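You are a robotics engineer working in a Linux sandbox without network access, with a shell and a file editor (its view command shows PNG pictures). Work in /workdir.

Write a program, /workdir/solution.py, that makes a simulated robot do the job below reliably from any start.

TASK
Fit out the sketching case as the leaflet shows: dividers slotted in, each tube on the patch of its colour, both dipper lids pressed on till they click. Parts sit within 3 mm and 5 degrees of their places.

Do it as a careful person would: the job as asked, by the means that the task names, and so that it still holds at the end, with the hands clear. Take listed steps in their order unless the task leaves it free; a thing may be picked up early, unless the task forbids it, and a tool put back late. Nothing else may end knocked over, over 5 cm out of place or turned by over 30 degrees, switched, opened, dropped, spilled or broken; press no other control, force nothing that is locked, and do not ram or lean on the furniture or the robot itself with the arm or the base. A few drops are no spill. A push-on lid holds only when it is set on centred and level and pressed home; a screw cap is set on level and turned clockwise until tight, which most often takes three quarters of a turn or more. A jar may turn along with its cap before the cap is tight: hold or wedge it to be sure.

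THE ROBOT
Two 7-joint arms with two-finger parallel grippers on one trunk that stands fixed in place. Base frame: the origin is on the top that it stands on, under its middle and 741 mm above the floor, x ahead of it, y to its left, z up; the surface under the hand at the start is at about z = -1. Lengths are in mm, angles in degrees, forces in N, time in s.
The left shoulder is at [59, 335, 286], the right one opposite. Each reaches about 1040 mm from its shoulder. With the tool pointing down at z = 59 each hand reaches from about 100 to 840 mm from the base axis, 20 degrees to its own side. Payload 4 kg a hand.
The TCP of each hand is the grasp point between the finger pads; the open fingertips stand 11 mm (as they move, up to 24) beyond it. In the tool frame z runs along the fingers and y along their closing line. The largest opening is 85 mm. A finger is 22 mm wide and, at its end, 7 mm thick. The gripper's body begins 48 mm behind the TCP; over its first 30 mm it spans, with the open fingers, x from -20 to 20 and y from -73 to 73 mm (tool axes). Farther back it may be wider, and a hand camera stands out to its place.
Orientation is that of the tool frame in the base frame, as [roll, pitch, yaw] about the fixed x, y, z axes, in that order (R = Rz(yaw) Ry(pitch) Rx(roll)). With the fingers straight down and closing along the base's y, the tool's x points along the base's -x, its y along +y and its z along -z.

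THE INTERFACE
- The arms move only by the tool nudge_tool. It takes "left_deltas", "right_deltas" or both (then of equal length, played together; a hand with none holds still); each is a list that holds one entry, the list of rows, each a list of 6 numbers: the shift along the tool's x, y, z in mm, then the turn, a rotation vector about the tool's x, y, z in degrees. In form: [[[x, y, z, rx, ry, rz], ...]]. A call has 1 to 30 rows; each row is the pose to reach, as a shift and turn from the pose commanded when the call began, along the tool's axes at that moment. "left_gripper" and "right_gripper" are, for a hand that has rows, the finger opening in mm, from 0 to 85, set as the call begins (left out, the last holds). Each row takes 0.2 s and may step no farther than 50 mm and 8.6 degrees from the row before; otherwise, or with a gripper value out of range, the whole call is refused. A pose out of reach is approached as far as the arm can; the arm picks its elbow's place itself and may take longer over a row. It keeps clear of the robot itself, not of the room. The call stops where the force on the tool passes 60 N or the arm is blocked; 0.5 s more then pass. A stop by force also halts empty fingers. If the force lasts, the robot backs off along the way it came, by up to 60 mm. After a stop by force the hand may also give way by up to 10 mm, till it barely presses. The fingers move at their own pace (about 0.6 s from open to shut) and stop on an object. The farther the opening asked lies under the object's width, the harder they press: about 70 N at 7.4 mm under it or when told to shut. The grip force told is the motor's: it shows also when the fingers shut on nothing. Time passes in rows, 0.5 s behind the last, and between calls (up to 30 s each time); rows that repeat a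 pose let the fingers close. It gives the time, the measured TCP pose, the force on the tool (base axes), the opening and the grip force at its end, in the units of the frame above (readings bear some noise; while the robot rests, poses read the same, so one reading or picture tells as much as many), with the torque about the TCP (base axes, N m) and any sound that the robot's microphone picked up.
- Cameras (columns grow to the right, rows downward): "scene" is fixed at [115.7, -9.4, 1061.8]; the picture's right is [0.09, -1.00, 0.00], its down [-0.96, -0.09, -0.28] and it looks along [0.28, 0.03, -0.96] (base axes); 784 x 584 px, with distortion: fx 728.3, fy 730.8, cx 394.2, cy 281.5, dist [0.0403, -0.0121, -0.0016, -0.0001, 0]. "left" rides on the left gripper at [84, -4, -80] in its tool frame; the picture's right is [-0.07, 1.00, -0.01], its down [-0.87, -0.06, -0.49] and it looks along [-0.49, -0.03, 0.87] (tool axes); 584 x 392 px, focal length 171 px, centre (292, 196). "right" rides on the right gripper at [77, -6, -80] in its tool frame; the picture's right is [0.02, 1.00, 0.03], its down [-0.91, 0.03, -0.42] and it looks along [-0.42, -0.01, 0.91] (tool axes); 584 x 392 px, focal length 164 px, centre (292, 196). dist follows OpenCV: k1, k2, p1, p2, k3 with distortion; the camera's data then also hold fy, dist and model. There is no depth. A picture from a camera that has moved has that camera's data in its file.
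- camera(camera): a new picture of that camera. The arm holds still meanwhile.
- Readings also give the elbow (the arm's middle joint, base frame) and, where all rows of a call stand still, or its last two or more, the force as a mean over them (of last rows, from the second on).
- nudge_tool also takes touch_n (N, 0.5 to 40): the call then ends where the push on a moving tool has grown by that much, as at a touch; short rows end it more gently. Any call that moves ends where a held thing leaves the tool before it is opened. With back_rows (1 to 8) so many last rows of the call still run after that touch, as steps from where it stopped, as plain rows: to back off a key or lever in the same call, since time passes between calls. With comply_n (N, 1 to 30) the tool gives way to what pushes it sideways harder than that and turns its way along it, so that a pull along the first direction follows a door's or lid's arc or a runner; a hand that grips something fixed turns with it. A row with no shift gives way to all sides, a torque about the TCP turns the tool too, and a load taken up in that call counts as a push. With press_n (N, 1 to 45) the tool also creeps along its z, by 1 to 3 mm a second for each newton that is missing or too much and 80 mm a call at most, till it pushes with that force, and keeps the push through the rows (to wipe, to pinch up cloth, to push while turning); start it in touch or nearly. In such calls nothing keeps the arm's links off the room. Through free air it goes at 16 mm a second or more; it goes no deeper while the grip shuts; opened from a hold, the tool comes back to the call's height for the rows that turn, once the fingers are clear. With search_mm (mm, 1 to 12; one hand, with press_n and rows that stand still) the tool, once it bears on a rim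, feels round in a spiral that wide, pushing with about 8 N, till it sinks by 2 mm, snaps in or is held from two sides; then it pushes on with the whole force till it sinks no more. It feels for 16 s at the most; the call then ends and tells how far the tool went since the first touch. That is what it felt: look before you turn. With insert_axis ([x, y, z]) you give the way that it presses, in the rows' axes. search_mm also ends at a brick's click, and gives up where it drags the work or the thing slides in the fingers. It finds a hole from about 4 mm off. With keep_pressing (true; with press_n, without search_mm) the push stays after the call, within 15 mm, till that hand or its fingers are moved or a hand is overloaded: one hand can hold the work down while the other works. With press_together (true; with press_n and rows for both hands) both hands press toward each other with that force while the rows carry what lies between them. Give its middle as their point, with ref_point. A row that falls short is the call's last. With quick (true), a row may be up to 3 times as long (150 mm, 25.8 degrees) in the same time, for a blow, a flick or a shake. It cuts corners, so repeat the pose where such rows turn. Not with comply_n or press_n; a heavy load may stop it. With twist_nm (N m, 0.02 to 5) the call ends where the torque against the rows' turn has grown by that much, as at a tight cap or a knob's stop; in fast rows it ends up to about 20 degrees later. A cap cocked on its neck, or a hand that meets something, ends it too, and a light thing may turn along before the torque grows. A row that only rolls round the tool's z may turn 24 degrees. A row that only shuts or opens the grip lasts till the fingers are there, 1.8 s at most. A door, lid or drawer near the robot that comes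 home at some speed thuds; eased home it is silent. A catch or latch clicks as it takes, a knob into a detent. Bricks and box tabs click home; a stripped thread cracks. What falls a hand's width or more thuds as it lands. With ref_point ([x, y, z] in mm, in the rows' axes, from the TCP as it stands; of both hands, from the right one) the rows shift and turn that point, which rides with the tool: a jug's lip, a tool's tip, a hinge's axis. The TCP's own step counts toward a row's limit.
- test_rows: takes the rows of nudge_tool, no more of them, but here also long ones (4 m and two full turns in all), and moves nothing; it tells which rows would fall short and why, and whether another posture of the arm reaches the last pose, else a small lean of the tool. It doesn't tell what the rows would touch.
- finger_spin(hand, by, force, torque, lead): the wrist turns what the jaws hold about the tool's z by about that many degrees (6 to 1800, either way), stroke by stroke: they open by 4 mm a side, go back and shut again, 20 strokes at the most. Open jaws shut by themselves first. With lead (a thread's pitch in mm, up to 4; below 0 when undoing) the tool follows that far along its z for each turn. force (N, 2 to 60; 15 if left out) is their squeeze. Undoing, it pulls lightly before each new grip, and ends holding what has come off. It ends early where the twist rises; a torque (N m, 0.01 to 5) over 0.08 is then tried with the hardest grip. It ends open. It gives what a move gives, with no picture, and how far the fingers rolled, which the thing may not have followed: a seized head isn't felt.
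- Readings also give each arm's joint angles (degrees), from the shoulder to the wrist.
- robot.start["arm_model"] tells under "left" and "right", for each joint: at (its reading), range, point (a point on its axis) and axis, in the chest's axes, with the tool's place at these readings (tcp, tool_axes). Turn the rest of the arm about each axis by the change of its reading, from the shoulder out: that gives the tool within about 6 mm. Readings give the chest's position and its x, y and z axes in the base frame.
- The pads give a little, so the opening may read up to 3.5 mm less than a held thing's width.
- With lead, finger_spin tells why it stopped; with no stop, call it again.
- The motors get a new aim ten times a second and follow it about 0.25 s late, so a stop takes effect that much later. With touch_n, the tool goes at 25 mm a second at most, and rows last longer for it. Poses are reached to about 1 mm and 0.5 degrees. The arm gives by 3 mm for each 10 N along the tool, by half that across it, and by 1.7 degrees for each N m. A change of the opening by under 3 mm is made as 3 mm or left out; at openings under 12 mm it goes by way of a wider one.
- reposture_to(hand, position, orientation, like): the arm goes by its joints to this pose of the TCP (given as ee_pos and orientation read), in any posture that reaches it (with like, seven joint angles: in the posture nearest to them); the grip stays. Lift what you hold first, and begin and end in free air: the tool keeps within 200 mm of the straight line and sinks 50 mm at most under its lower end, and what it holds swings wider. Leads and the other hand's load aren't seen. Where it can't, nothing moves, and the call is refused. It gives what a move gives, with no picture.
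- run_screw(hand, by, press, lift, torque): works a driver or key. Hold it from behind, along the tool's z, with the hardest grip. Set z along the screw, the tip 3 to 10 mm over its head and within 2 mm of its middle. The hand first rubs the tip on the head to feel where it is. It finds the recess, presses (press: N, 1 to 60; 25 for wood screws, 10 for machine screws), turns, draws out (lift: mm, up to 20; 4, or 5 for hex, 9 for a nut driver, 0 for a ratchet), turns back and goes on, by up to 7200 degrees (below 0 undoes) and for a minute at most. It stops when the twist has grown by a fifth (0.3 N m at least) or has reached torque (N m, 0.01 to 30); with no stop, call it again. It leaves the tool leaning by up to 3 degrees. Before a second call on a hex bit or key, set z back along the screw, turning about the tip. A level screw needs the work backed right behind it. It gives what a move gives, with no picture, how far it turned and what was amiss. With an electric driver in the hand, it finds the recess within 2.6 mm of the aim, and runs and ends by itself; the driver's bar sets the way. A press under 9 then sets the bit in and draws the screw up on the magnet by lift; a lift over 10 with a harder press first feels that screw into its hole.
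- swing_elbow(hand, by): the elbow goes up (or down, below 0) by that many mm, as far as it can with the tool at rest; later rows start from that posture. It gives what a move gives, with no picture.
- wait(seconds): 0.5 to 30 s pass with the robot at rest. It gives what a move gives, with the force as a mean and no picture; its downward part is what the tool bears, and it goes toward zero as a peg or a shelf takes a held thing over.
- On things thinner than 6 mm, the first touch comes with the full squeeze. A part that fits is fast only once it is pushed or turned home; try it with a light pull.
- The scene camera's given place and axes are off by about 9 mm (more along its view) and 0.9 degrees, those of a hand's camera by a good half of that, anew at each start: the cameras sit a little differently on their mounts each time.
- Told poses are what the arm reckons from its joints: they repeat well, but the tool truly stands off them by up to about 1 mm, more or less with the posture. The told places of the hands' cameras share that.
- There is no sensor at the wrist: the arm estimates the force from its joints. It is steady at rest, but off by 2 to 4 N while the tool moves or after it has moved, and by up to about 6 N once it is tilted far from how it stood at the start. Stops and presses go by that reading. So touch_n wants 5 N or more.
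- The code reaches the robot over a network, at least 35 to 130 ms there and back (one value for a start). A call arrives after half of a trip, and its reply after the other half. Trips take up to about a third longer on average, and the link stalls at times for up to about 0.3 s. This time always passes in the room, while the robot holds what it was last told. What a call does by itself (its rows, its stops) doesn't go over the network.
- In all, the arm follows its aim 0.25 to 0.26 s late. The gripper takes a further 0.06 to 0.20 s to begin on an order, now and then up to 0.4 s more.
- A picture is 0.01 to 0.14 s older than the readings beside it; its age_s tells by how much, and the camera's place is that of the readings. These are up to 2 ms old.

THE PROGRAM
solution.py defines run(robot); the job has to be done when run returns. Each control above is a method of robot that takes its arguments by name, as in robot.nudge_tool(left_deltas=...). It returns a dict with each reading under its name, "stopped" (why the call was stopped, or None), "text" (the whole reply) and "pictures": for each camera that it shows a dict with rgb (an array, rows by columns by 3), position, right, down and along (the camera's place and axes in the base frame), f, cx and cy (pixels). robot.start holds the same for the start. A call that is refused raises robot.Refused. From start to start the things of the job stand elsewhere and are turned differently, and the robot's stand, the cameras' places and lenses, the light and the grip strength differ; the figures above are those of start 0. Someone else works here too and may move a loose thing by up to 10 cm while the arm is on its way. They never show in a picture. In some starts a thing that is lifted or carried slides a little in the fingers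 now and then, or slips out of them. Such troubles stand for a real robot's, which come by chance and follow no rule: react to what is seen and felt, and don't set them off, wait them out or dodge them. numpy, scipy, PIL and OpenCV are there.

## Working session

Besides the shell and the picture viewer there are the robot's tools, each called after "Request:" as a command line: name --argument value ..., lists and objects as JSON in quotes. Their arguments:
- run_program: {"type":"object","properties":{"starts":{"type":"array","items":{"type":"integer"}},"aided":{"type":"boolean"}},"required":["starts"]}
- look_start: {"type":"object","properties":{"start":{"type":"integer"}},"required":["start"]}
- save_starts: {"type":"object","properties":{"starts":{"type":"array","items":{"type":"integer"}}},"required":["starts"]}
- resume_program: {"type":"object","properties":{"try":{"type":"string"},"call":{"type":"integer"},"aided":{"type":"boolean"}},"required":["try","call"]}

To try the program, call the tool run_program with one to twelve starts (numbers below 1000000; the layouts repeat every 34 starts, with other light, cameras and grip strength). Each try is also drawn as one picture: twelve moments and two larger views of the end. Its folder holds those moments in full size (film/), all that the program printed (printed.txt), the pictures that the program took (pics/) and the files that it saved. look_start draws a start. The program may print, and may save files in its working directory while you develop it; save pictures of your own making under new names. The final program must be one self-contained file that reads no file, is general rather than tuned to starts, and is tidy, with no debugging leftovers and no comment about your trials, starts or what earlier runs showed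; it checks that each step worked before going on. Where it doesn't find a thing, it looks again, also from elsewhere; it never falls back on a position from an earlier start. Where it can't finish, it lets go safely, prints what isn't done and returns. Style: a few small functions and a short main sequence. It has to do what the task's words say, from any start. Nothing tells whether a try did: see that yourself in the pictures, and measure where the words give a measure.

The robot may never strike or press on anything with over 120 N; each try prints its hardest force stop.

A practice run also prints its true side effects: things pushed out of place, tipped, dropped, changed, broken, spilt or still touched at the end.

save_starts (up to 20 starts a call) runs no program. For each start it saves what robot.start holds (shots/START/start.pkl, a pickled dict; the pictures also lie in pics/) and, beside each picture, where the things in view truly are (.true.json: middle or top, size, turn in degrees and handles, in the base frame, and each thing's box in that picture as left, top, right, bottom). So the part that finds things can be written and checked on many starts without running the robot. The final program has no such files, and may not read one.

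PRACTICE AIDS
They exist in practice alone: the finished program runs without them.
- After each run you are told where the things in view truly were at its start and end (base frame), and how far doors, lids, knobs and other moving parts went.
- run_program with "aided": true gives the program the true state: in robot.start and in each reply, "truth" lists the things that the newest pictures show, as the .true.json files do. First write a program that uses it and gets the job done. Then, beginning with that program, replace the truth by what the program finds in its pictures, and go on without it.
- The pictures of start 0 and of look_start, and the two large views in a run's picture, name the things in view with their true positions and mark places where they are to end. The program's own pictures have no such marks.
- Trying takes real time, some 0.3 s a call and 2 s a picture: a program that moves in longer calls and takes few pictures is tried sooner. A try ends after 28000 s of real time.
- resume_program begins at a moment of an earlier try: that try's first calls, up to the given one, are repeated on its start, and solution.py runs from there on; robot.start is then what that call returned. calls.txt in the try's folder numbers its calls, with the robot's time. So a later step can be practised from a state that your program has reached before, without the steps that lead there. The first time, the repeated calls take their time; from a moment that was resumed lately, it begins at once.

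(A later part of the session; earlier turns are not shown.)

```bash
cd /workdir && cat src/e_arm.py src/f_bench.py
```

```text
# ---------------------------------------------------------------- the arms

WRIST = np.array([[0, 0, -310, 52], [0, 0, -255, 46], [0, 0, -205, 46], [0, 0, -160, 46], [0, 0, -110, 40],
                  [45, 0, -185, 45], [92, -4, -92, 26]], float)  # balls round the wrist and camera: x, y, z, radius
LINK_RADII = 62, 61, 60, 59, 60, 68, 56, 52, 50, 49, 52  # from the shoulder to the wrist
MAST = np.array([[0, 0, 10, 55], [30, 0, 70, 60], *([20 - z / 4, 0, z, 45] for z in range(130, 900, 50))])
JOINT_STIFFNESS, TOOL_GIVE = 1.28e6, .3  # N mm per radian, mm per N
FINGER = Shape([('black', [(x, y, z) for x in (-half, half) for y, z in outline]) for half, outline in (
    (11, [(0, 0), (7, 0), (7, -37), (0, -37)]), (7, [(7.1, -.5), (11.5, -4), (13.5, -8), (14, -30)]),
    (15, [(14.1, -30), (33, -42), (7, -42)]))])


def pointing_down(azimuth, lean=0.):
    """The tool's attitude with its camera on the side of that azimuth, leaning toward the camera."""
    return turn(z=azimuth) @ turn(y=-lean) @ turn(x=180)


def finger_points(opening, finger=FINGER.points):
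    """Points on the outside of the fingers and their links, in the tool's frame."""
    knuckle = box([-15, 15], [61.5 + .14 * opening], [-63, -72])
    points = np.r_[finger + [0, opening / 2, fingertip(opening)], knuckle]
    return np.r_[points, points * [1, -1, 1]]


def gap(balls, others):
    return (norm(balls[:, None, :3] - others[:, :3]) - balls[:, None, 3] - others[:, 3]).min()


def clearance(thing, balls):
    return (thing.distance(balls[:, :3]) - balls[:, 3]).min()


class Arm:
    """One arm: its readings, its model, and moves that keep clear of the room and of the other arm."""

    def __init__(self, robot, name):
        self.robot, self.name, self.side, self.lens = robot, name, 1 if name == 'left' else -1, Lens()
        self.model = {key: np.array(value, float) for key, value in robot.start['arm_model'][name].items()}
        self.chest = np.array(robot.start['chest position'])
        self.shoulder = self.chest + self.model['point'][0]
        self.column = np.array([[*self.shoulder[:2], z, 50] for z in range(0, 300, 35)])
        self.room = self.clutter = self.partner = self.held = None
        self.clicked = False
        self.read(robot.start)

    def read(self, reply):
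        def own(key):
            return np.array(reply[f'{self.name}_{key}'], float)
        self.pose = shift(*own('ee_pos'))
        self.pose[:3, :3] = Rotation.from_euler('xyz', own('orientation'), degrees=True).as_matrix()
        self.joints, self.force, self.torque = own('joint angles'), own('contact_force'), own('ft_torque')
        self.opening, self.squeeze = float(own('width')), float(own('finger_force'))
        self.stopped = reply['stopped']
        self.clicked |= 'snap' in reply.get('heard', '')
        trace(self, reply)  #D

    def hand(self):
        return Thing(gripper(round(self.opening)), self.pose)

    def view_from(self, reply):
        return View(reply['pictures'][self.name], self.lens, self.hand())

    def picture(self):
        reply = self.robot.camera(camera=self.name)
        view = self.view_from(reply); record(self, view, reply); return view  #D
        return self.view_from(reply)

    def chain(self, joints):
        """The tool's pose, and a point on each joint's axis with its direction."""
        pose, points, axes = shift(*self.chest), [], []
        for point, axis, angle in zip(self.model['point'], self.model['axis'], joints - self.model['at']):
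            points.append(moved(pose, point))
            axes.append(pose[:3, :3] @ axis)
            pose = pose @ about(point, axis * angle)
        tool = shift(*self.model['tcp'])
        tool[:3, :3] = self.model['tool_axes'].T
        return pose @ tool, np.array(points), np.array(axes)

    def solve(self, pose, joints):
        """Joint angles near the given ones that reach the pose well inside their ranges, or None."""
        mobility = np.array([1, 1, .2, 1, .7, 1, 1])
        for _ in range(20):
            tool, points, axes = self.chain(joints)
            error = np.r_[pose[:3, 3] - tool[:3, 3], 300 * np.radians(rotvec(pose @ inverse(tool)))]
            if norm(error) < .5:
                joints = wrap(joints)
                low, high = self.model['range'].T
                return joints if (joints > low + [4, 4, 4, 16, 4, 4, 4]).all() and (joints < high - 4).all() else None
            jacobian = np.r_[np.cross(axes, tool[:3, 3] - points).T, 300 * axes.T] * mobility
            step = jacobian.T @ np.linalg.solve(jacobian @ jacobian.T + 50 * np.eye(6), error)
            joints = joints + np.degrees(mobility * step) * min(1, .5 / abs(step).max())
        return None

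    def balls(self, joints, opening=None):
        """Balls that cover the arm's links, and balls that cover the hand and what it holds."""
        tool, points, _ = self.chain(joints)
        links = np.c_[np.r_[np.linspace(points[1], points[3], 8)[2:-1], np.linspace(points[3], points[5], 6)], LINK_RADII]
        fine = finger_points(opening or self.opening, FINGER.corners)
        if self.held:
            fine = np.r_[fine, moved(self.held.pose, self.held.shape.corners)]
        return links, np.c_[moved(tool, np.r_[WRIST[:, :3], fine]), np.r_[WRIST[:, 3], np.zeros(len(fine))]]

    def clearances(self, joints, opening=None):
        """The free space round the links and round the hand."""
        robot = np.vstack([*self.partner.balls(self.partner.joints), self.partner.column, MAST])
        links, hand = self.balls(joints, opening)
        return (min(clearance(self.room, links), gap(links, robot) - 12),
                min(clearance(self.room, hand), gap(hand, np.r_[robot, self.column]) - 12,
                    clearance(self.clutter, hand[:len(WRIST)]) + 15))

    def postures(self, pose, margin, opening=None):
        """Joint angles that reach the pose with that much free space round the hand, the best first."""
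        azimuth = heading(moved(pose, WRIST[0, :3]) - self.shoulder)
        upright = turn(*swing(pose[:3, 2], -UP)) @ pose
        roll, cramped = self.side * wrap(azimuth - heading(upright[:, 0])), []
        for twist in (0, 15, -20, 35, -40, 55):
            joints = self.solve(pose, np.array([-self.side * azimuth - .8 * twist, 35, twist, 100, 0, 45, roll]))
            if joints is not None:
                links, hand = self.clearances(joints, opening)
                if hand < margin:
                    return
                if links > 28:
                    yield joints
                elif links > 5:
                    cramped.append((-links, joints))
        yield from (joints for _, joints in cheapest(cramped))

    def posture(self, pose, margin=15, opening=None):
        return next(self.postures(pose, margin, opening), None)

    def reaches(self, pose):
        """Whether the arm can come straight down to a pose."""
        return all(self.posture(shift(z=rise) @ pose) is not None for rise in (0, 55))

    def way_is_free(self, *stops):
        def free_space(joints):
            return np.r_[self.clearances(joints), clearance(self.clutter, self.balls(joints)[1])]
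        needed = np.minimum(np.minimum(free_space(stops[0]), free_space(stops[-1])) - 2, [25, 15, 5])
        return all((free_space(joints) > needed).all() for a, b in zip(stops, stops[1:])
                   for joints in np.linspace(a, b, int(abs(b - a).max() / 6) + 3))

    def raised(self, joints):
        higher = self.solve(shift(z=90) @ self.chain(joints)[0], joints)
        return joints if higher is None else higher

    def routes(self, goal):
        """Ways to a posture: the direct one, from above, by places over the middle of the work, by random detours."""
        yield [goal]
        up, over = self.raised(self.joints), self.raised(goal)
        yield from ([(up + over) / 2, goal], [up, over, goal])
        for place in ((0, 60, 170), (-60, -120, 170), (-60, 0, 260), (-60, 120, 380), (0, -150, 380)):
            point = moved(self.room.pose, place)
            hub = self.posture(shift(*point) @ pointing_down(heading(point - self.shoulder)))
            if hub is not None:
                first, last = np.r_[hub[:6], self.joints[6]], np.r_[hub[:6], goal[6]]
                yield from ([(first + last) / 2, goal], [first, last, goal], [up, first, last, over, goal])
        chance, (low, high) = np.random.default_rng(0), self.model['range'].T
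        for spread in np.linspace(3, 25, 80):
            stop = self.joints + chance.uniform(0, 1, 7) * (goal - self.joints) + chance.normal(0, spread, 7)
            yield [np.clip(stop, low + 8, high - 8), goal]

    def visit(self, pose, margin=15):
        """Go through free air to a pose; tells whether there was a way."""
        for joints in itertools.islice(self.postures(pose, margin), 3):
            if abs(joints - self.joints).max() < 12 and self.way_is_free(self.joints, joints):
                self.move(pose)
                return True
            free = (route for route in self.routes(joints) if self.way_is_free(self.joints, *route))
            for route in itertools.islice(free, 3):
                if all(self.reposture(pose if stop is joints else self.chain(stop)[0], stop) for stop in route):
                    return True
        return False

    def travel(self, pose, margin=15):
        if not self.visit(pose, margin):
            raise Trouble('the arm has no free way there')

    def reposture(self, pose, joints):
        """Go by the joints to a pose; tells whether the robot agreed to."""
        angles = Rotation.from_matrix(pose[:3, :3]).as_euler('xyz', degrees=True)
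        try:
            self.read(self.robot.reposture_to(hand=self.name, position=pose[:3, 3].tolist(),
                                              orientation=angles.tolist(), like=joints.tolist()))
        except self.robot.Refused:
            log('refused', joints.round(), moved(inverse(self.room.pose), pose[:3, 3]).round(), np.round(self.clearances(joints)))  #D
            return False
        if self.stopped:
            raise Trouble(self.stopped)
        return True

    def play(self, rows, **options):
        self.read(self.robot.nudge_tool(**{self.name + '_deltas': [np.array(rows).tolist()]}, **options))

    def feel(self, *poses, speed=200., **options):
        """Go straight through the poses, as far as the tool gets."""
        rows = []
        for start, goal in zip((self.pose, *poses), poses):
            step = difference(start, goal)
            count = min(int(max(norm(step[:3]) / (.2 * speed), norm(step[3:]) / 8)) + 1, 29 // len(poses))
            rows += [difference(self.pose, nudged(start, step * (k + 1) / count)) for k in range(count)]
        self.play(rows + rows[-1:], **options)
        if not self.held and 'left the tool' in (self.stopped or ''):  # the fingers had only borne on something
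            self.feel(poses[-1], speed=speed, **options)

    def move(self, *poses, **options):
        """Go straight through the poses, to the end."""
        self.feel(*poses, **options)
        if self.stopped or norm(difference(self.pose, poses[-1])[:3]) > 15:
            raise Trouble(self.stopped or 'the arm fell short')

    def bear(self, force):
        """Push down by about that much more, aiming so that the arm's give doesn't shove the tool sideways."""
        tool, points, axes = self.chain(self.joints)
        levers = np.cross(axes, tool[:3, 3] - points)
        self.feel(shift(*-force * (levers[:, 2] @ levers / JOINT_STIFFNESS + TOOL_GIVE * UP)) @ self.pose, speed=15)

    def grip(self, opening):
        self.play(np.zeros((1, 6)), **{self.name + '_gripper': float(np.clip(opening, 0, 85))})

    def look(self, target, distance, azimuth, lean=0., spread=(0, 30, -30, 60, -60, 100, -100, 140, -140)):
        """A picture of a point from about that side, as a list that is empty if no such pose is in reach."""
        for extra in spread:
            pose = shift(*target) @ pointing_down(azimuth + extra, lean) @ shift(.17 * distance - 80, 0, 80 - distance)
            if self.visit(pose, 20):
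                return [self.picture()]
        return []


# ---------------------------------------------------------------- the bench

ROOM = Shape([  # what the arms keep out of, round the middle of the board: wall, leaflet, cabinet
    (None, box([-2000, 2000], [432, 900], [-900, 2000])),
    (None, np.r_[box([195, 440], [-265, 265], [TABLE]), box([328, 410], [-265, 265], [262])]),
    (None, box([120, 900], [-1200, -475], [-900, 170]))])
CLUTTER = Shape([(None, box([-900, 900], [-900, 900], [-100, 42]))])
OPEN_VIEWS = [(160, -60, 90), (190, -200, 90), (190, -330, 90), (60, -330, 90), (60, -200, 90), (-70, -200, 90),
              (-70, -330, 90), (-190, -310, 90), (-200, -180, 90), (-190, -50, 90)]  # x, y, the camera's side
RACK_VIEWS = [(-190, 50, 90), (160, 70, 90), (30, 210, 90), (70, 200, -90), (30, 310, -90), (-130, 280, -90), (-110, 170, -90)]
SEEN_WELL = .3


def spot_case(view):
    """A score and a rough pose for the case, from its coloured patches in one picture."""
    patches, plans, found = Shape(PATCHES[:4]), Plans([view], shift(450, 0, 12), (400, 400)), []
    for yaw in (*range(-24, 25, 3), *range(156, 205, 3)):
        score = correlate(plans.at(0, PAINTS[:4])[2:], templates(patches, PAINTS[:4], turn(z=yaw))[2:])
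        peak = np.unravel_index(score.argmax(), score.shape)
        found.append((score[peak], plans.frame @ shift(*plans.points[peak]) @ turn(z=yaw)))
    return max(found, key=lambda entry: entry[0])


def balance_colours(views, case, scale):
    """Set a camera's white balance by the white patch."""
    white = moved(case.pose, scale * box(np.linspace(15, 85, 8), [-95, -100, -105], [0]))
    seen = np.median([view.shows(white[None])[0] for view in views], (0, 1))
    views[0].lens.balance *= np.float32([185, 180, 170] / seen)


class Bench:
    """The arms, the case and the parts, as far as they are known."""

    def __init__(self, robot):
        self.arms = left, right = Arm(robot, 'left'), Arm(robot, 'right')
        left.partner, right.partner = right, left
        score, pose = max((spot_case(arm.view_from(robot.start)) for arm in self.arms), key=lambda entry: entry[0])
        log('spot', score, pose[:3, 3], heading(pose[:, 0]))  #D
        self.scale, self.case = 1., Thing(None, pose)
        self.set_board(pose)
        self.rack_arm, self.open_arm = (left, right) if pose[0, 0] > 0 else (right, left)
        self.seats, self.loose, self.lost, self.failed_grasps, self.overviews = [], [], {}, [], []

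    def set_board(self, pose):
        self.board = shift(*pose[:3, 3]) @ turn(z=heading(pose[:, 0]))
        self.ground, self.stands = (Thing(Shape(solids, self.scale), self.board) for solids in (GROUND, stands()))
        for arm in self.arms:
            arm.room, arm.clutter = Thing(ROOM, self.board), Thing(CLUTTER, self.board)

    def rise(self, arm):
        """Lift a hand straight up, clear of all that lies on the table."""
        lift = self.board[2, 3] + 85 - arm.pose[2, 3]
        if lift > 3:
            arm.move(shift(z=lift / 4) @ arm.pose, shift(z=lift) @ arm.pose, speed=100)

    def parking(self, arm):
        """A pose up and aside, out of the other arm's way, from which the hand's camera overlooks the table."""
        place = moved(self.board, [0, 325 if arm is self.rack_arm else -500, 340])
        return shift(*place) @ pointing_down(heading(self.board[0, 0] * self.board[:, 0]))

    def park(self, arm):
        if norm(difference(arm.pose, self.parking(arm))) > 10:
            arm.travel(self.parking(arm))

    def park_both(self):
        for arm in sorted(self.arms, key=lambda arm: arm.pose[2, 3]):
            self.park(arm)

    def calibrate(self, arm):
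        """Look at the empty case from all sides, to learn its place and size and how the camera sits."""
        target = moved(self.case.pose, [35, 15, 0])
        azimuth, views = heading(target - arm.shoulder), []
        for distance, side, lean in ((260, 130, 10), (170, 90, 25), (170, 20, -10), (200, -60, 25), (170, -100, 0),
                                     (190, -150, 20)):
            views += arm.look(target, distance, azimuth - arm.side * side, lean)
        case, scale = calibrate(PATCHES[:4], self.scale, self.case.pose, views, (20, 14, 10, 6, 4),
                                [30, 30, 15, .01, .01, 5, 4, 4, 6, .5, .5, .5, .002])
        case, scale = calibrate(PATCHES[:4], scale, case.pose, views, (4, 3, 2),
                                [30, 30, 15, .1, .1, 5, 8, 8, 12, 1, 1, 1, .1])
        balance_colours(views, case, scale)
        self.case, self.scale = calibrate(empty_case(), scale, case.pose, views, (3, 2, 2, 1.5, 1.5),
                                          [30, 30, 15, .1, .1, 5, 8, 8, 12, 1, 1, 1, .1])
        log('cal', arm.name, len(views), self.case.position, rotvec(self.case.pose), '%.4f' % self.scale, difference(np.eye(4), arm.lens.mount), arm.lens.balance)  #D
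        return views

    def overview(self):
        """Keep pictures of the whole table from both parked hands, to tell later where a part has gone."""
        self.park_both()
        self.overviews.append([arm.picture() for arm in self.arms])

    def take_stock(self):
        """Learn where the case and all the parts are."""
        views = []
        for arm in (self.open_arm, self.rack_arm):
            self.park(arm.partner)
            views += self.calibrate(arm)
            self.set_board(self.case.pose)
            views += self.survey(arm)
        self.seats, plans = leaflet(self.scale), Plans(views, self.board, (320, 450))
        for kind in sorted(dict.fromkeys(seat.kind for seat in self.seats), key=lambda k: k.name == 'dipper'):
            self.search(kind, plans)

    def survey(self, arm, turned=0):
        self.park(arm.partner)
        return [view for x, y, azimuth in (RACK_VIEWS if arm is self.rack_arm else OPEN_VIEWS)
                for view in arm.look(moved(self.board, [x, y, 0]), 195, heading(self.board[:, 0]) + azimuth + turned)]

    def placed(self):
        return [Thing(seat.kind, self.case.pose @ seat.found) for seat in self.seats if seat.found is not None]

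    def around(self, point, reach=100, but=None):
        """The known things near a point."""
        return [thing for thing in (self.case, self.stands, *self.loose, *self.placed())
                if thing is not but and thing.distance(point[None])[0] < reach]

    def over_case(self, point):
        return (abs(moved(inverse(self.case.pose), point)[:2]) < self.case.shape.corners.max(0)[:2]).all()

    def ground_under(self, point):
        return Thing(self.ground.shape, shift(z=-BOARD * self.scale) @ self.board) if self.over_case(point) else self.ground

    def arms_for(self, point):
        """The arms, the one on the point's side first."""
        return (self.rack_arm, self.open_arm)[::1 if moved(inverse(self.board), point)[1] > 40 else -1]

    def missing(self, kind):
        return (sum(seat.kind is kind and seat.found is None for seat in self.seats)
                - sum(part.shape is kind for part in self.loose))

    def note(self, part, fallen=False):
        """Count on where a loose part has just been seen."""
        part.fallen, part.last_seen = fallen, max(0, len(self.overviews) - 1)
        self.loose.append(part)

    def lose(self, part):
        """Count no more on where a loose part lay."""
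        self.loose.remove(part)
        self.lost[part.shape] = part

    def search(self, kind, plans):
        """Add the missing parts of a kind that lie about in the plans to the known ones."""
        def vacant(pose):
            point = pose[:3, 3]
            return not (self.over_case(point) or self.around(point, 6) or self.open_arm.room.distance(point[None]) < -5)
        poses, found = itertools.islice(sightings(kind, plans, stances(kind, self.scale)), 40), []
        for pose in itertools.islice(filter(vacant, poses), self.missing(kind) + 2):
            views = nearest_views(plans.views, pose[:3, 3])
            if len(views) > 1:
                found.append(identify(kind, pose, views, self.around(pose[:3, 3]), self.ground))
        for part in sorted(found, key=lambda thing: -thing.support):
            if part.support > SEEN_WELL and self.missing(kind) and vacant(part.pose):
                self.note(part)
            log('found' if part in self.loose else '  not', told(part, self.board))  #D

    def likely_places(self, old):
        """Where the table changed while a part left its old place, and that place itself."""
        points, overviews = moved(old.pose, .6 * old.shape.points)[None], self.overviews[old.last_seen:]
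        steps = [Changes(*pair, self.board, (380, 450)) for pair in zip(overviews, overviews[1:])]
        step = max(steps, key=lambda step: step.amount(points))
        log('changes', np.array([step.amount(points) for step in steps]).round())  #D
        poses = itertools.islice(sightings(old.shape, step, fallen_stances(old.shape)), 3)
        return [*sorted(poses, key=lambda pose: norm((pose - old.pose)[:2, 3]) < 10), old.pose]

    def examine(self, kind, pose):
        """Look at a place from all round, for a part that may lie there anyhow."""
        point, views = pose[:3, 3], []
        for arm in self.arms_for(point):
            if len(views) < 3:
                self.park(arm.partner)
                arm.grip(85)
                views = [view for spot in box([-55, 55], [-60, 60], [0])[[0, 1, 3, 2]]
                         for view in arm.look(point + spot, 180, heading(point - arm.shoulder) - 60 * arm.side)]
        if not views:
            return Thing(kind, pose)
        others = self.around(point, 100 + kind.half[0])
        part = best_of(identify(kind, start @ turn(y=flip), views, others, self.ground_under(point))
                       for start in tumbled(kind, pose, views, others) for flip in (0, 180))
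        log('examined', moved(inverse(self.board), point), [v.number for v in views], told(part, self.board), true_miss(part))  #D
        return part

    def look_for(self, kind):
        """Find a missing part: where the table has changed, then all over it from new sides."""
        if kind in self.lost:
            part = Thing(kind, None)
            for pose in self.likely_places(self.lost[kind]):
                if part.support < .55:
                    part = best_of([part, self.examine(kind, pose)])
            if part.support > SEEN_WELL:
                self.note(part, fallen=True)
        if self.missing(kind):
            turned = 50 * len(self.overviews) % 150 - 50
            self.search(kind, Plans(sum((self.survey(arm, turned) for arm in self.arms), []), self.board, (350, 450)))

    def follow_case(self, views, others=()):
        """See where the case stands now."""
        def case_near(pose, reaches):
            return fit(self.case.shape, pose, views, [5, 5, 1, .05, .05, 2], reaches, [*self.placed(), *others])
        case = case_near(self.case.pose, (6, 4, 2, 1.5))
        log('case', difference(self.case.pose, case.pose), 'support', case.support)  #D
        if case.support < .4:
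            spotted = nudged(self.case.pose, difference(self.case.pose, spot_case(views[0])[1]) * [1, 1, 0, 0, 0, 1])
            starts = [pose @ shift(*step) for pose in (self.case.pose, spotted) for step in box([-12, 0, 12], [-12, 0, 12], [0])]
            elsewhere = best_of(case_near(start, (12, 8, 5, 3, 2, 1.5)) for start in starts)
            log('case elsewhere', difference(self.case.pose, elsewhere.pose), 'support', elsewhere.support)  #D
            case = elsewhere if elsewhere.support > 1.3 * case.support else case
        if case.support < .2:
            raise Trouble('the case is not where it was')
        self.case = case
```

```bash
cd /workdir && cat src/g_planning.py src/h_handling.py
```

```text
# ---------------------------------------------------------------- choosing a grasp

HOVER, LET_GO = 55, 3  # height from which a part is looked at; least opening beyond its width to let it go
REGRASP = 38  # the cost of setting a part aside to take it anew, where each mm that it has to drop costs 1
Plan = collections.namedtuple('Plan', 'cost grasp tool opening')


def tilt(tool):
    return np.degrees(np.arctan2(norm(tool[:2, 2]), -tool[2, 2]))


def effort(start, tool):
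    """A cost for turning the tool to a pose, which favours an upright one."""
    return tilt(tool) / 4 + norm(difference(start, tool)[3:]) / 90


def finger_room(things, tool, *openings):
    points = moved(tool, np.vstack([finger_points(opening) for opening in openings]))
    return min([thing.distance(points).min() for thing in things], default=99)


def above(bench, tool, hold, height):
    """The tool's pose raised until the part that it holds is that high over the case's floor."""
    return shift(z=bench.case.position[2] + height - moved(tool @ hold.pose, hold.shape.corners)[:, 2].min()) @ tool


def hover_pose(bench, tool):
    hover = tool @ shift(z=-HOVER)
    return shift(z=max(0, bench.board[2, 3] + 75 - hover[2, 3])) @ hover


def headroom(bench, tool, opening):
    """How far above a pose the fingers have to stay, not to meet the case or what is in it."""
    points = moved(tool, finger_points(opening))
    points = points[points[:, 2] < points[:, 2].min() + 25]
    things = bench.ground, *bench.around(points.mean(0), 45)
    return 40 * (1 - min(thing.free_share(points + 40 * UP, points, .7).min() for thing in things))


def release_pose(bench, target, hold):
    """The lowest tool pose from which to let a part go onto its target.

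    A tube goes in a little short of it, to leave room for the fingers at its cap.
    """
    tool = target @ inverse(hold.pose)
    if hold.shape.family == 'tube':
        pads = moved(tool, box([-11, 11], [0], [0, fingertip(hold.width)]))
        tool = shift(np.clip(FAR_WALL * bench.scale - 1.6 - pads[:, 0].max(), -5, 0)) @ tool
    tool = bench.case.pose @ tool
    return shift(z=headroom(bench, tool, hold.width + LET_GO)) @ tool


def drop(bench, target, tool, hold):
    """How far a part would fall to its target from a tool pose; infinite if that is too far for it."""
    height = (tool @ hold.pose - bench.case.pose @ target)[2, 3]
    return height if height < (5 if hold.shape.family == 'tube' else 24) else np.inf


def way_in(bench, arm, seat, hold, start):
    """The cost and the best of the part's equal poses in a seat that the arm can reach with this hold, or None."""
    options = []
    for target in (seat.pose @ symmetry for symmetry in seat.kind.symmetries):
        if tilt(target @ inverse(hold.pose)) < 32:
            tool = release_pose(bench, target, hold)
            options.append((drop(bench, target, tool, hold) + effort(start, tool), target, tool))
    for cost, target, tool in cheapest(options):
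        if cost < REGRASP and arm.reaches(tool):
            return cost, target
    return REGRASP, None


def alike(a, b):
    """Whether the fingertips of two tool poses close on about the same spots."""
    return abs(a[:, 1] @ b[:, 1]) > .9 and norm((a - b) @ [0, 0, 22, 1]) < 12


def plan_grasp(bench, arm, part, seat, bound=150):
    """The best way for an arm to take a part for its seat, or None if all cost more than the bound."""
    kind, things = part.shape, bench.around(part.position, 120, part)
    firm = [thing for thing in things if thing not in bench.loose]

    def crowding(tool, width, spare):
        room, floor, wall = (finger_room(near, tool, width, width + spare) for near in (things, [bench.ground], [arm.room]))
        if floor < -3 or room < -1 and finger_room(firm, tool, width, width + spare) < -1:
            return np.inf
        return (16 - spare) / 2 + 2 * max(0, 4 - room) ** 2 + 60 * ramp(floor, 1.5, -1) ** 2 + 8 * max(0, 8 - wall)
    options, best = [], None
    for symmetry, grasp in itertools.product(kind.symmetries, kind.grasps):
        tool = part.pose @ symmetry @ grasp.tool
        if tool[2, 2] < -.66:
            roll = abs(wrap(heading(tool[:, 0]) - heading(tool[:3, 3] - arm.shoulder)))
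            failures = sum(alike(tool, failed) for failed in bench.failed_grasps)
            options.append((grasp.cost + tilt(tool) / 8 + roll / 90 + 25 * failures, grasp, tool))
    for least, grasp, tool in cheapest(options):
        if least > bound - 3:
            break
        cost, spare = min((least + crowding(tool, grasp.hold.width, spare), spare) for spare in (16, 11, 6))
        opening = grasp.hold.width + grasp.spare + spare
        if cost < bound and all(arm.posture(pose, 6, opening) is not None for pose in (tool, hover_pose(bench, tool))):
            cost += way_in(bench, arm, seat, grasp.hold, tool)[0]
            if cost < bound:
                best, bound = Plan(cost, grasp, tool, opening), cost
    return best


def waypoints(bench, arm, seat):
    """Places by which a small part is carried, so as not to pass over cells that are still empty."""
    (x, y), start = seat.pose[:2, 3], moved(inverse(bench.case.pose), arm.pose[:3, 3])
    if seat.kind.half[0] > 60 or bench.over_case(arm.pose[:3, 3]):
        return []
    places = [(-165, -185), (-165, y)][int(start[0] < -130 or start[1] > 0):] if seat.base else [(x, -185)]
    return [moved(bench.case.pose, [*place, 0]) for place in places]


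def spare_place(bench, arm):
    """A tool pose that sets the held part on a free place near the case, as nearly at rest as it can, or None."""
    hold, things, spots = arm.held, bench.around(bench.board[:3, 3], 999), []
    footprint = box(np.linspace(-1, 1, 15) * hold.shape.half[0], np.linspace(-1, 1, 4) * (hold.shape.half[1] + 12), [0])
    places = np.r_[box(range(-120, 121, 20), range(-330, -170, 20), [BOARD]), box([-235], range(-150, 151, 50), [TABLE])]
    for place, yaw in itertools.product(bench.scale * places, range(0, 360, 45)):
        spot = bench.board @ shift(*place) @ turn(z=yaw) @ hold.shape.rest
        room = min(thing.distance(moved(spot, footprint)).min() for thing in things)
        if room > 5 and (place[0] > -200 or yaw % 180 == 90):
            spots.append((abs(place[0]) / 40 - min(room, 30), spot, place[2]))
    for most, (_, spot, level) in itertools.product((45, 30, 15, 0), cheapest(spots)[:30]):
        tool = min((spot @ symmetry @ inverse(hold.pose) for symmetry in hold.shape.symmetries),
                   key=lambda pose: effort(arm.pose, pose))
        tool = about(spot[:3, 3], unit(swing(tool[:3, 2], -UP)) * max(0, tilt(tool) - most)) @ tool
        tool = above(bench, tool, hold, level)
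        rise = headroom(bench, tool, hold.width + LET_GO)
        if rise < 12 and arm.reaches(shift(z=rise) @ tool):
            return shift(z=rise) @ tool
    return None


def hands_gap(relative, opening, other_opening):
    """The space between a hand and another one at that pose in its frame."""
    def one_way(pose, own, other):
        fingers = np.c_[finger_points(own), np.zeros(len(finger_points(own)))]
        return clearance(Thing(gripper(round(other)), pose), np.r_[WRIST, fingers])
    return min(one_way(relative, opening, other_opening), one_way(inverse(relative), other_opening, opening),
               gap(WRIST, np.c_[moved(relative, WRIST[:, :3]), WRIST[:, 3]]))


def takeovers(bench, giver, seat):
    """Grasps with which the other hand could take the held part and set it in, and its pose in the giver's frame."""
    hold, options = giver.held, []
    for symmetry, grasp in itertools.product(seat.kind.symmetries, seat.kind.usual_grasps):
        relative = hold.pose @ symmetry @ grasp.tool
        if relative[2, 2] < .3 and grasp.cost < 12 and not grasp.spare:
            room = min(hands_gap(relative, hold.width + extra, grasp.hold.width + 16 - extra) for extra in (0, 16))
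            options += [(grasp.cost - min(room, 15), grasp, relative)] * int(room > 4)
    for _, grasp, relative in cheapest(options)[:12]:
        if way_in(bench, giver.partner, seat, grasp.hold, giver.pose)[1] is not None:
            yield grasp, relative


def meeting_poses(bench, giver, relative):
    """Poses of the giver's tool in which the two hands lean toward each other, each from its own side."""
    options = []
    for lean, spin, skew in itertools.product(range(0, 91, 15), range(0, 360, 30), (0, 30, -30)):
        taking = turn(z=skew) @ turn(x=lean * giver.side) @ pointing_down(spin)
        giving = taking @ inverse(relative)
        giving[:3, 3] = 0
        options.append((max(lean, tilt(giving)) + 40 * giving[1, 2] * giver.side + abs(skew) / 6, giving))
    places = [(-40, 0), (-40, -220)][::-1 if giver.held.shape.round else 1]
    for place, height, (_, giving) in itertools.product(places, (100, 150), cheapest(options)[:24]):
        yield shift(*moved(bench.board, [*place, height])) @ giving


def plan_hand_over(bench, giver, seat):
    """The taker's grasp, its pose in the giver's frame, and the giver's pose."""
    taker, joints = giver.partner, giver.joints
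    try:
        giver.joints = giver.posture(bench.parking(giver))
        for grasp, relative in list(takeovers(bench, giver, seat)):
            for pose in meeting_poses(bench, giver, relative):
                giver.joints = giver.posture(pose)
                if giver.joints is not None:
                    hovering = taker.posture(pose @ relative @ shift(z=-HOVER), 4, grasp.hold.width + 16)
                    if hovering is not None and taker.solve(pose @ relative, hovering) is not None:
                        return grasp, relative, pose
    finally:
        giver.joints = joints
    raise Trouble('the other hand cannot take it over')


# ---------------------------------------------------------------- taking a part and setting it down

def side_views(arm, point, hover):
    """Pictures of a point from both sides of a hovering pose."""
    views, upright = [], shift(*point[:2], hover[2, 3] + 10) @ pointing_down(heading(hover[:, 0]))
    for side in sorted((-65, 65), key=lambda y: norm(moved(hover, [0, y, 0]) - arm.pose[:3, 3])):
        steps = [shift(*upright[:3, :3] @ [-back, side, 0]) for back in (40, 0, -50)]
        if any(arm.visit(step @ pose) for pose in (upright, shift(z=25) @ hover, shift(z=70) @ hover) for step in steps):
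            views.append(arm.picture())
    return views or arm.look(point, 200, heading(hover[:, 0]) + 90, -30)


def choose(bench, seat):
    """A loose part for the seat, the arm that takes it best, and how; one that may lie on others comes first."""
    def rank(part):
        return not part.fallen, norm(part.position - bench.case.position) - 20 * part.position[2] * seat.kind.round
    parts = [part for part in bench.loose if part.shape is seat.kind]
    for part in sorted(parts, key=rank):
        best, bound = None, 150
        for arm in bench.arms_for(part.position):
            bench.park(arm.partner)
            plan = plan_grasp(bench, arm, part, seat, bound)
            if plan:
                log('plan', arm.name, plan.cost, plan.opening, 'tilt', tilt(plan.tool))  #D
                best, bound = (part, arm, plan), plan.cost - 12
        if best:
            return best
    raise Trouble('neither hand can take it' if parts else 'it is nowhere to be seen')


def look_closely(bench, arm, part, hover):
    """Hover over a loose part and see how it lies."""
    views = side_views(arm, part.position, hover)
    arm.travel(hover, 2)
    views.append(arm.picture())
    bench.lose(part)
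    others = bench.around(part.position)
    seen = identify(part.shape, part.pose, views, others, bench.ground_under(part.position))
    last = fit(part.shape, seen.pose, views[-1:], [.5] * 6, (1.5,), others)
    log('seen', told(seen, bench.board), 'moved', difference(part.pose, seen.pose), STATE['both'], 'last', last.outlined, len(views))  #D
    if seen.support < SEEN_WELL or last.outlined < .5 * seen.outlined:
        raise Trouble('it is no longer there')
    bench.note(seen, part.fallen)
    return seen


def feel_which_way_up(bench, arm, part):
    """Tell the hollow side of a lid or a dipper from its closed one by touch."""
    upright = part.pose @ turn(x=180 * (part.pose[2, 2] < 0))
    tool = min((upright @ spin @ part.shape.pressing for spin in part.shape.symmetries), key=lambda pose: effort(arm.pose, pose))
    arm.grip(0)
    if arm.visit(shift(z=50) @ tool):
        arm.feel(tool @ shift(z=7), touch_n=5)
        hollow = difference(tool, arm.pose)[2] > 4
        part.pose = upright @ turn(x=180 * (hollow == (part.shape.name == 'lid')))
        log('felt', part.shape.name, difference(tool, arm.pose)[2])  #D
        arm.move(shift(z=50) @ tool, speed=100)


def close_on(arm, tool, grasp):
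    """Go in from the hovering pose and shut the fingers on a part; for a shallow grip, feel for what it lies on."""
    hold, kind, further = grasp.hold, grasp.hold.shape, 3 * grasp.shallow
    arm.move(tool @ shift(z=-35))
    arm.feel(tool @ shift(z=further), touch_n=7)
    if norm(arm.pose[:3, 3] - tool[:3, 3]) > 3 + further / 2:
        raise Trouble('the fingers met something')
    arm.grip(hold.width - kind.squeeze)
    if arm.squeeze < 10 and kind.name != 'sponge' and not arm.stopped:
        arm.grip(hold.width - 8)
    log('gripped', hold.shape.name, arm.opening - hold.width, arm.squeeze)  #D
    if arm.stopped or arm.opening > hold.width + 4:
        arm.grip(max(arm.opening, hold.width) + LET_GO)
        raise Trouble('the fingers shut on something else')
    off_aim = nudged(np.eye(4), difference(tool, arm.pose) * [1, 0, 1, 0, 1, 0])
    arm.held = Hold(kind, inverse(off_aim) @ hold.pose, hold.width)


def pick(bench, seat):
    """Take up a part for the seat; gives the arm that holds it."""
    known, arm, plan = choose(bench, seat)
    arm.grip(plan.opening)
    part = look_closely(bench, arm, known, hover_pose(bench, plan.tool))
    if part.fallen and seat.kind.name in ('lid', 'dipper') and abs(part.pose[2, 2]) > .97:
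        feel_which_way_up(bench, arm, part)
    plan = plan_grasp(bench, arm, part, seat)
    if not plan:
        raise Trouble('it lies otherwise than it did')
    if abs(plan.opening - arm.opening) > 2:
        arm.grip(plan.opening)
    if norm(difference(arm.pose, hover_pose(bench, plan.tool))) > 8:
        arm.travel(hover_pose(bench, plan.tool), 2)
    bench.lose(part)
    bench.failed_grasps.append(plan.tool)
    close_on(arm, plan.tool, plan.grasp)
    arm.move(shift(z=12) @ arm.pose, speed=30)
    arm.move(max(above(bench, arm.pose, arm.held, 55), arm.pose, key=lambda pose: pose[2, 3]), speed=100)
    check_hold(bench, arm, arm.picture())
    bench.failed_grasps.clear()
    return arm


def refit_held(arm, views, others=(), sideways=.5):
    """The held part as it shows in the views, should it have slid between the pads."""
    kind, closing = arm.held.shape, abs(arm.held.pose[1, :3])
    leeway = kind.fixable * np.maximum(sideways, np.r_[6 * (1 - closing ** 2), 10 * closing])
    slides = box([-6, 0, 6], [0, 5], np.array([-400, 0, 400]) / kind.half[0])
    starts = [arm.pose @ shift(x, 0, z) @ about(15 * UP, [0, pitch, 0]) @ arm.held.pose for x, z, pitch in slides]
    return best_of(fit(kind, start, views, leeway, (6, 4, 3, 2, 1.5), others) for start in starts)


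def second_opinion(bench, arm, own_view):
    """Let the other hand's camera see from the side how the held part sits."""
    other, point = arm.partner, moved(arm.pose, arm.held.position)
    closing = arm.pose[:3, 1] * np.sign(arm.pose[1, 1] * arm.side)
    views = [view for azimuth in heading(closing) + np.array([-30, 30])
             for view in other.look(point, 250, azimuth, -55) or other.look(point, 330, azimuth, -45)]
    offset = np.eye(4)  # between the two arms' reckonings
    if views and bench.over_case(point):
        case = fit(bench.case.shape, bench.case.pose, views, [1, 1, .7, .05, .05, .2], (2, 1.5), [arm.hand(), *bench.placed()])
        offset = bench.case.pose @ inverse(case.pose)
    for view in views:
        view.told, view.blockers = offset @ view.told, (*view.blockers, arm.hand())
    bench.park(other)
    seen = refit_held(arm, [own_view, *views])
    log('SECOND', [v.number for v in views], difference(arm.pose @ arm.held.pose, seen.pose), seen.outlined)  #D
    true_hold(arm, seen.pose)  #D
    return seen


def as_gripped(arm, view):
    """The held part as it shows near its known pose, or None if it seems to have slid."""
    kind, pose = arm.held.shape, arm.pose @ arm.held.pose
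    seen, slid = fit(kind, pose, [view], kind.fixable * [1, .5, .7, .5, 1, .5], (3, 2, 1.5)), refit_held(arm, [view])
    log('hold', difference(pose, seen.pose), seen.outlined, 'slid', difference(pose, slid.pose), slid.outlined, 'w', arm.opening - arm.held.width, arm.squeeze)  #D
    true_hold(arm, pose)  #D
    if not (slid.support > .6 * SEEN_WELL if kind.name == 'sponge' else arm.squeeze > 1.5 and arm.opening > 2):
        arm.held = None
        raise Trouble('it is not in the fingers')
    return seen if seen.outlined > .7 * slid.outlined else None


def check_hold(bench, arm, view, in_doubt=False):
    """See that the part is still in the fingers and how it sits there; if in doubt, against another background."""
    seen = as_gripped(arm, view)
    if seen is None and arm.visit(shift(z=60) @ arm.pose):
        view = arm.picture()
        seen = as_gripped(arm, view)
    if seen is None or in_doubt:
        seen = second_opinion(bench, arm, view)
    arm.held.pose = inverse(arm.pose) @ seen.pose


def hand_over(bench, giver, seat):
    """Pass the held part to the other hand, which takes it the right way up."""
    taker, (grasp, relative, pose) = giver.partner, plan_hand_over(bench, giver, seat)
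    giver.travel(pose)
    taker.grip(grasp.hold.width + 16)
    hover = giver.pose @ relative @ shift(z=-HOVER)
    views = [taker.picture() for side in (-50, 50) if taker.visit(hover @ shift(-20, side, -30), 2)]
    taker.travel(hover, 2)
    part = refit_held(giver, [*views, taker.picture()], [giver.hand()], sideways=3)
    log('HANDOVER', len(views), difference(giver.pose @ giver.held.pose, part.pose), part.support)  #D
    giving = part.pose @ inverse(giver.held.pose) if part.support > SEEN_WELL else giver.pose
    close_on(taker, giving @ relative, grasp)
    giver.held = None
    giver.grip(giver.opening + 16)
    giver.move(giver.pose @ shift(z=-70), speed=60)
    bench.park(giver)
    check_hold(bench, taker, taker.picture())
    return taker


def aim(bench, arm, target):
    """The tool pose from which to let the part go, from one picture of both the part and the case."""
    view = arm.picture()
    bench.follow_case([view], [Thing(arm.held.shape, arm.pose @ arm.held.pose)])
    check_hold(bench, arm, view)
    tool = release_pose(bench, target, arm.held)
    if drop(bench, target, tool, arm.held) > REGRASP:
        raise Trouble('it needs a better grip')
    return tool


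def lower(arm, goal):
    """Lower the part; where it lands on an edge, sway it under a light push. Tells whether it went down."""
    arm.feel(goal, touch_n=6)
    for sway in (0, 1, 2):
        if arm.pose[2, 3] < goal[2, 3] + 2.5:
            break
        log('sway', sway, difference(goal, arm.pose))  #D
        arm.bear(8)
        steps = sway * np.array([[0, 1], [0, -1], [1, 0], [-1, 0], [0, 0]])
        arm.feel(*(arm.pose @ shift(*step) for step in steps), speed=6)
        arm.bear(-8)
        arm.feel(shift(z=goal[2, 3] - arm.pose[2, 3]) @ arm.pose, speed=10, touch_n=6)
    return arm.pose[2, 3] < goal[2, 3] + 3.5


def let_go(bench, arm):
    """Open the fingers as wide as there is room, and lift the hand clear. Gives the part as it was left."""
    part, width = Thing(arm.held.shape, arm.pose @ arm.held.pose), max(arm.held.width, arm.opening)
    things, arm.held = [bench.ground, *bench.around(arm.pose[:3, 3])], None
    arm.grip(width + next((extra for extra in (16, 12, 8, 5, 4) if finger_room(things, arm.pose, width + extra) > .5), LET_GO))
    bench.rise(arm)
    return part


def carry(bench, arm, seat):
    """Bring the held part over its seat; gives the pose in the case that it is to have."""
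    target = way_in(bench, arm, seat.on_base(), arm.held, arm.pose)[1]
    if target is None:
        raise Trouble('it needs a better grip')
    goal = above(bench, release_pose(bench, target, arm.held), arm.held, 50)
    stops = [shift(*(place - goal[:3, 3])[:2]) @ goal for place in waypoints(bench, arm, seat)]
    sabotage(bench, arm, [*stops, goal])  #D
    for stop in stops:
        arm.visit(stop)
    arm.travel(goal)
    return target


def place(bench, arm, seat):
    """Set the held part into its seat."""
    for _ in range(3):
        target = carry(bench, arm, seat)
        arm.move(above(bench, aim(bench, arm, target), arm.held, WALL_TOP * bench.scale + 7))
        goal = aim(bench, arm, target)
        if norm((goal - arm.pose)[:2, 3]) > 1.5:
            arm.move(above(bench, goal, arm.held, WALL_TOP * bench.scale + 7))
        if lower(arm, goal):
            log('down', seat.kind.name, difference(bench.case.pose @ target, arm.pose @ arm.held.pose), 'short', arm.pose[2, 3] - goal[2, 3])  #D
            return let_go(bench, arm)
        arm.move(above(bench, arm.pose, arm.held, 50), speed=60)
        check_hold(bench, arm, arm.picture(), in_doubt=True)
    raise Trouble('it does not go down into its seat')


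def put_aside(bench, arm):
    """Set the held part down on a free place, or else straight below."""
    tool = spare_place(bench, arm)
    if tool is None or not arm.visit(above(bench, tool, arm.held, 50)):
        tool = above(bench, arm.pose, arm.held, TABLE)
    arm.feel(tool, touch_n=6)
    let_go(bench, arm)
```

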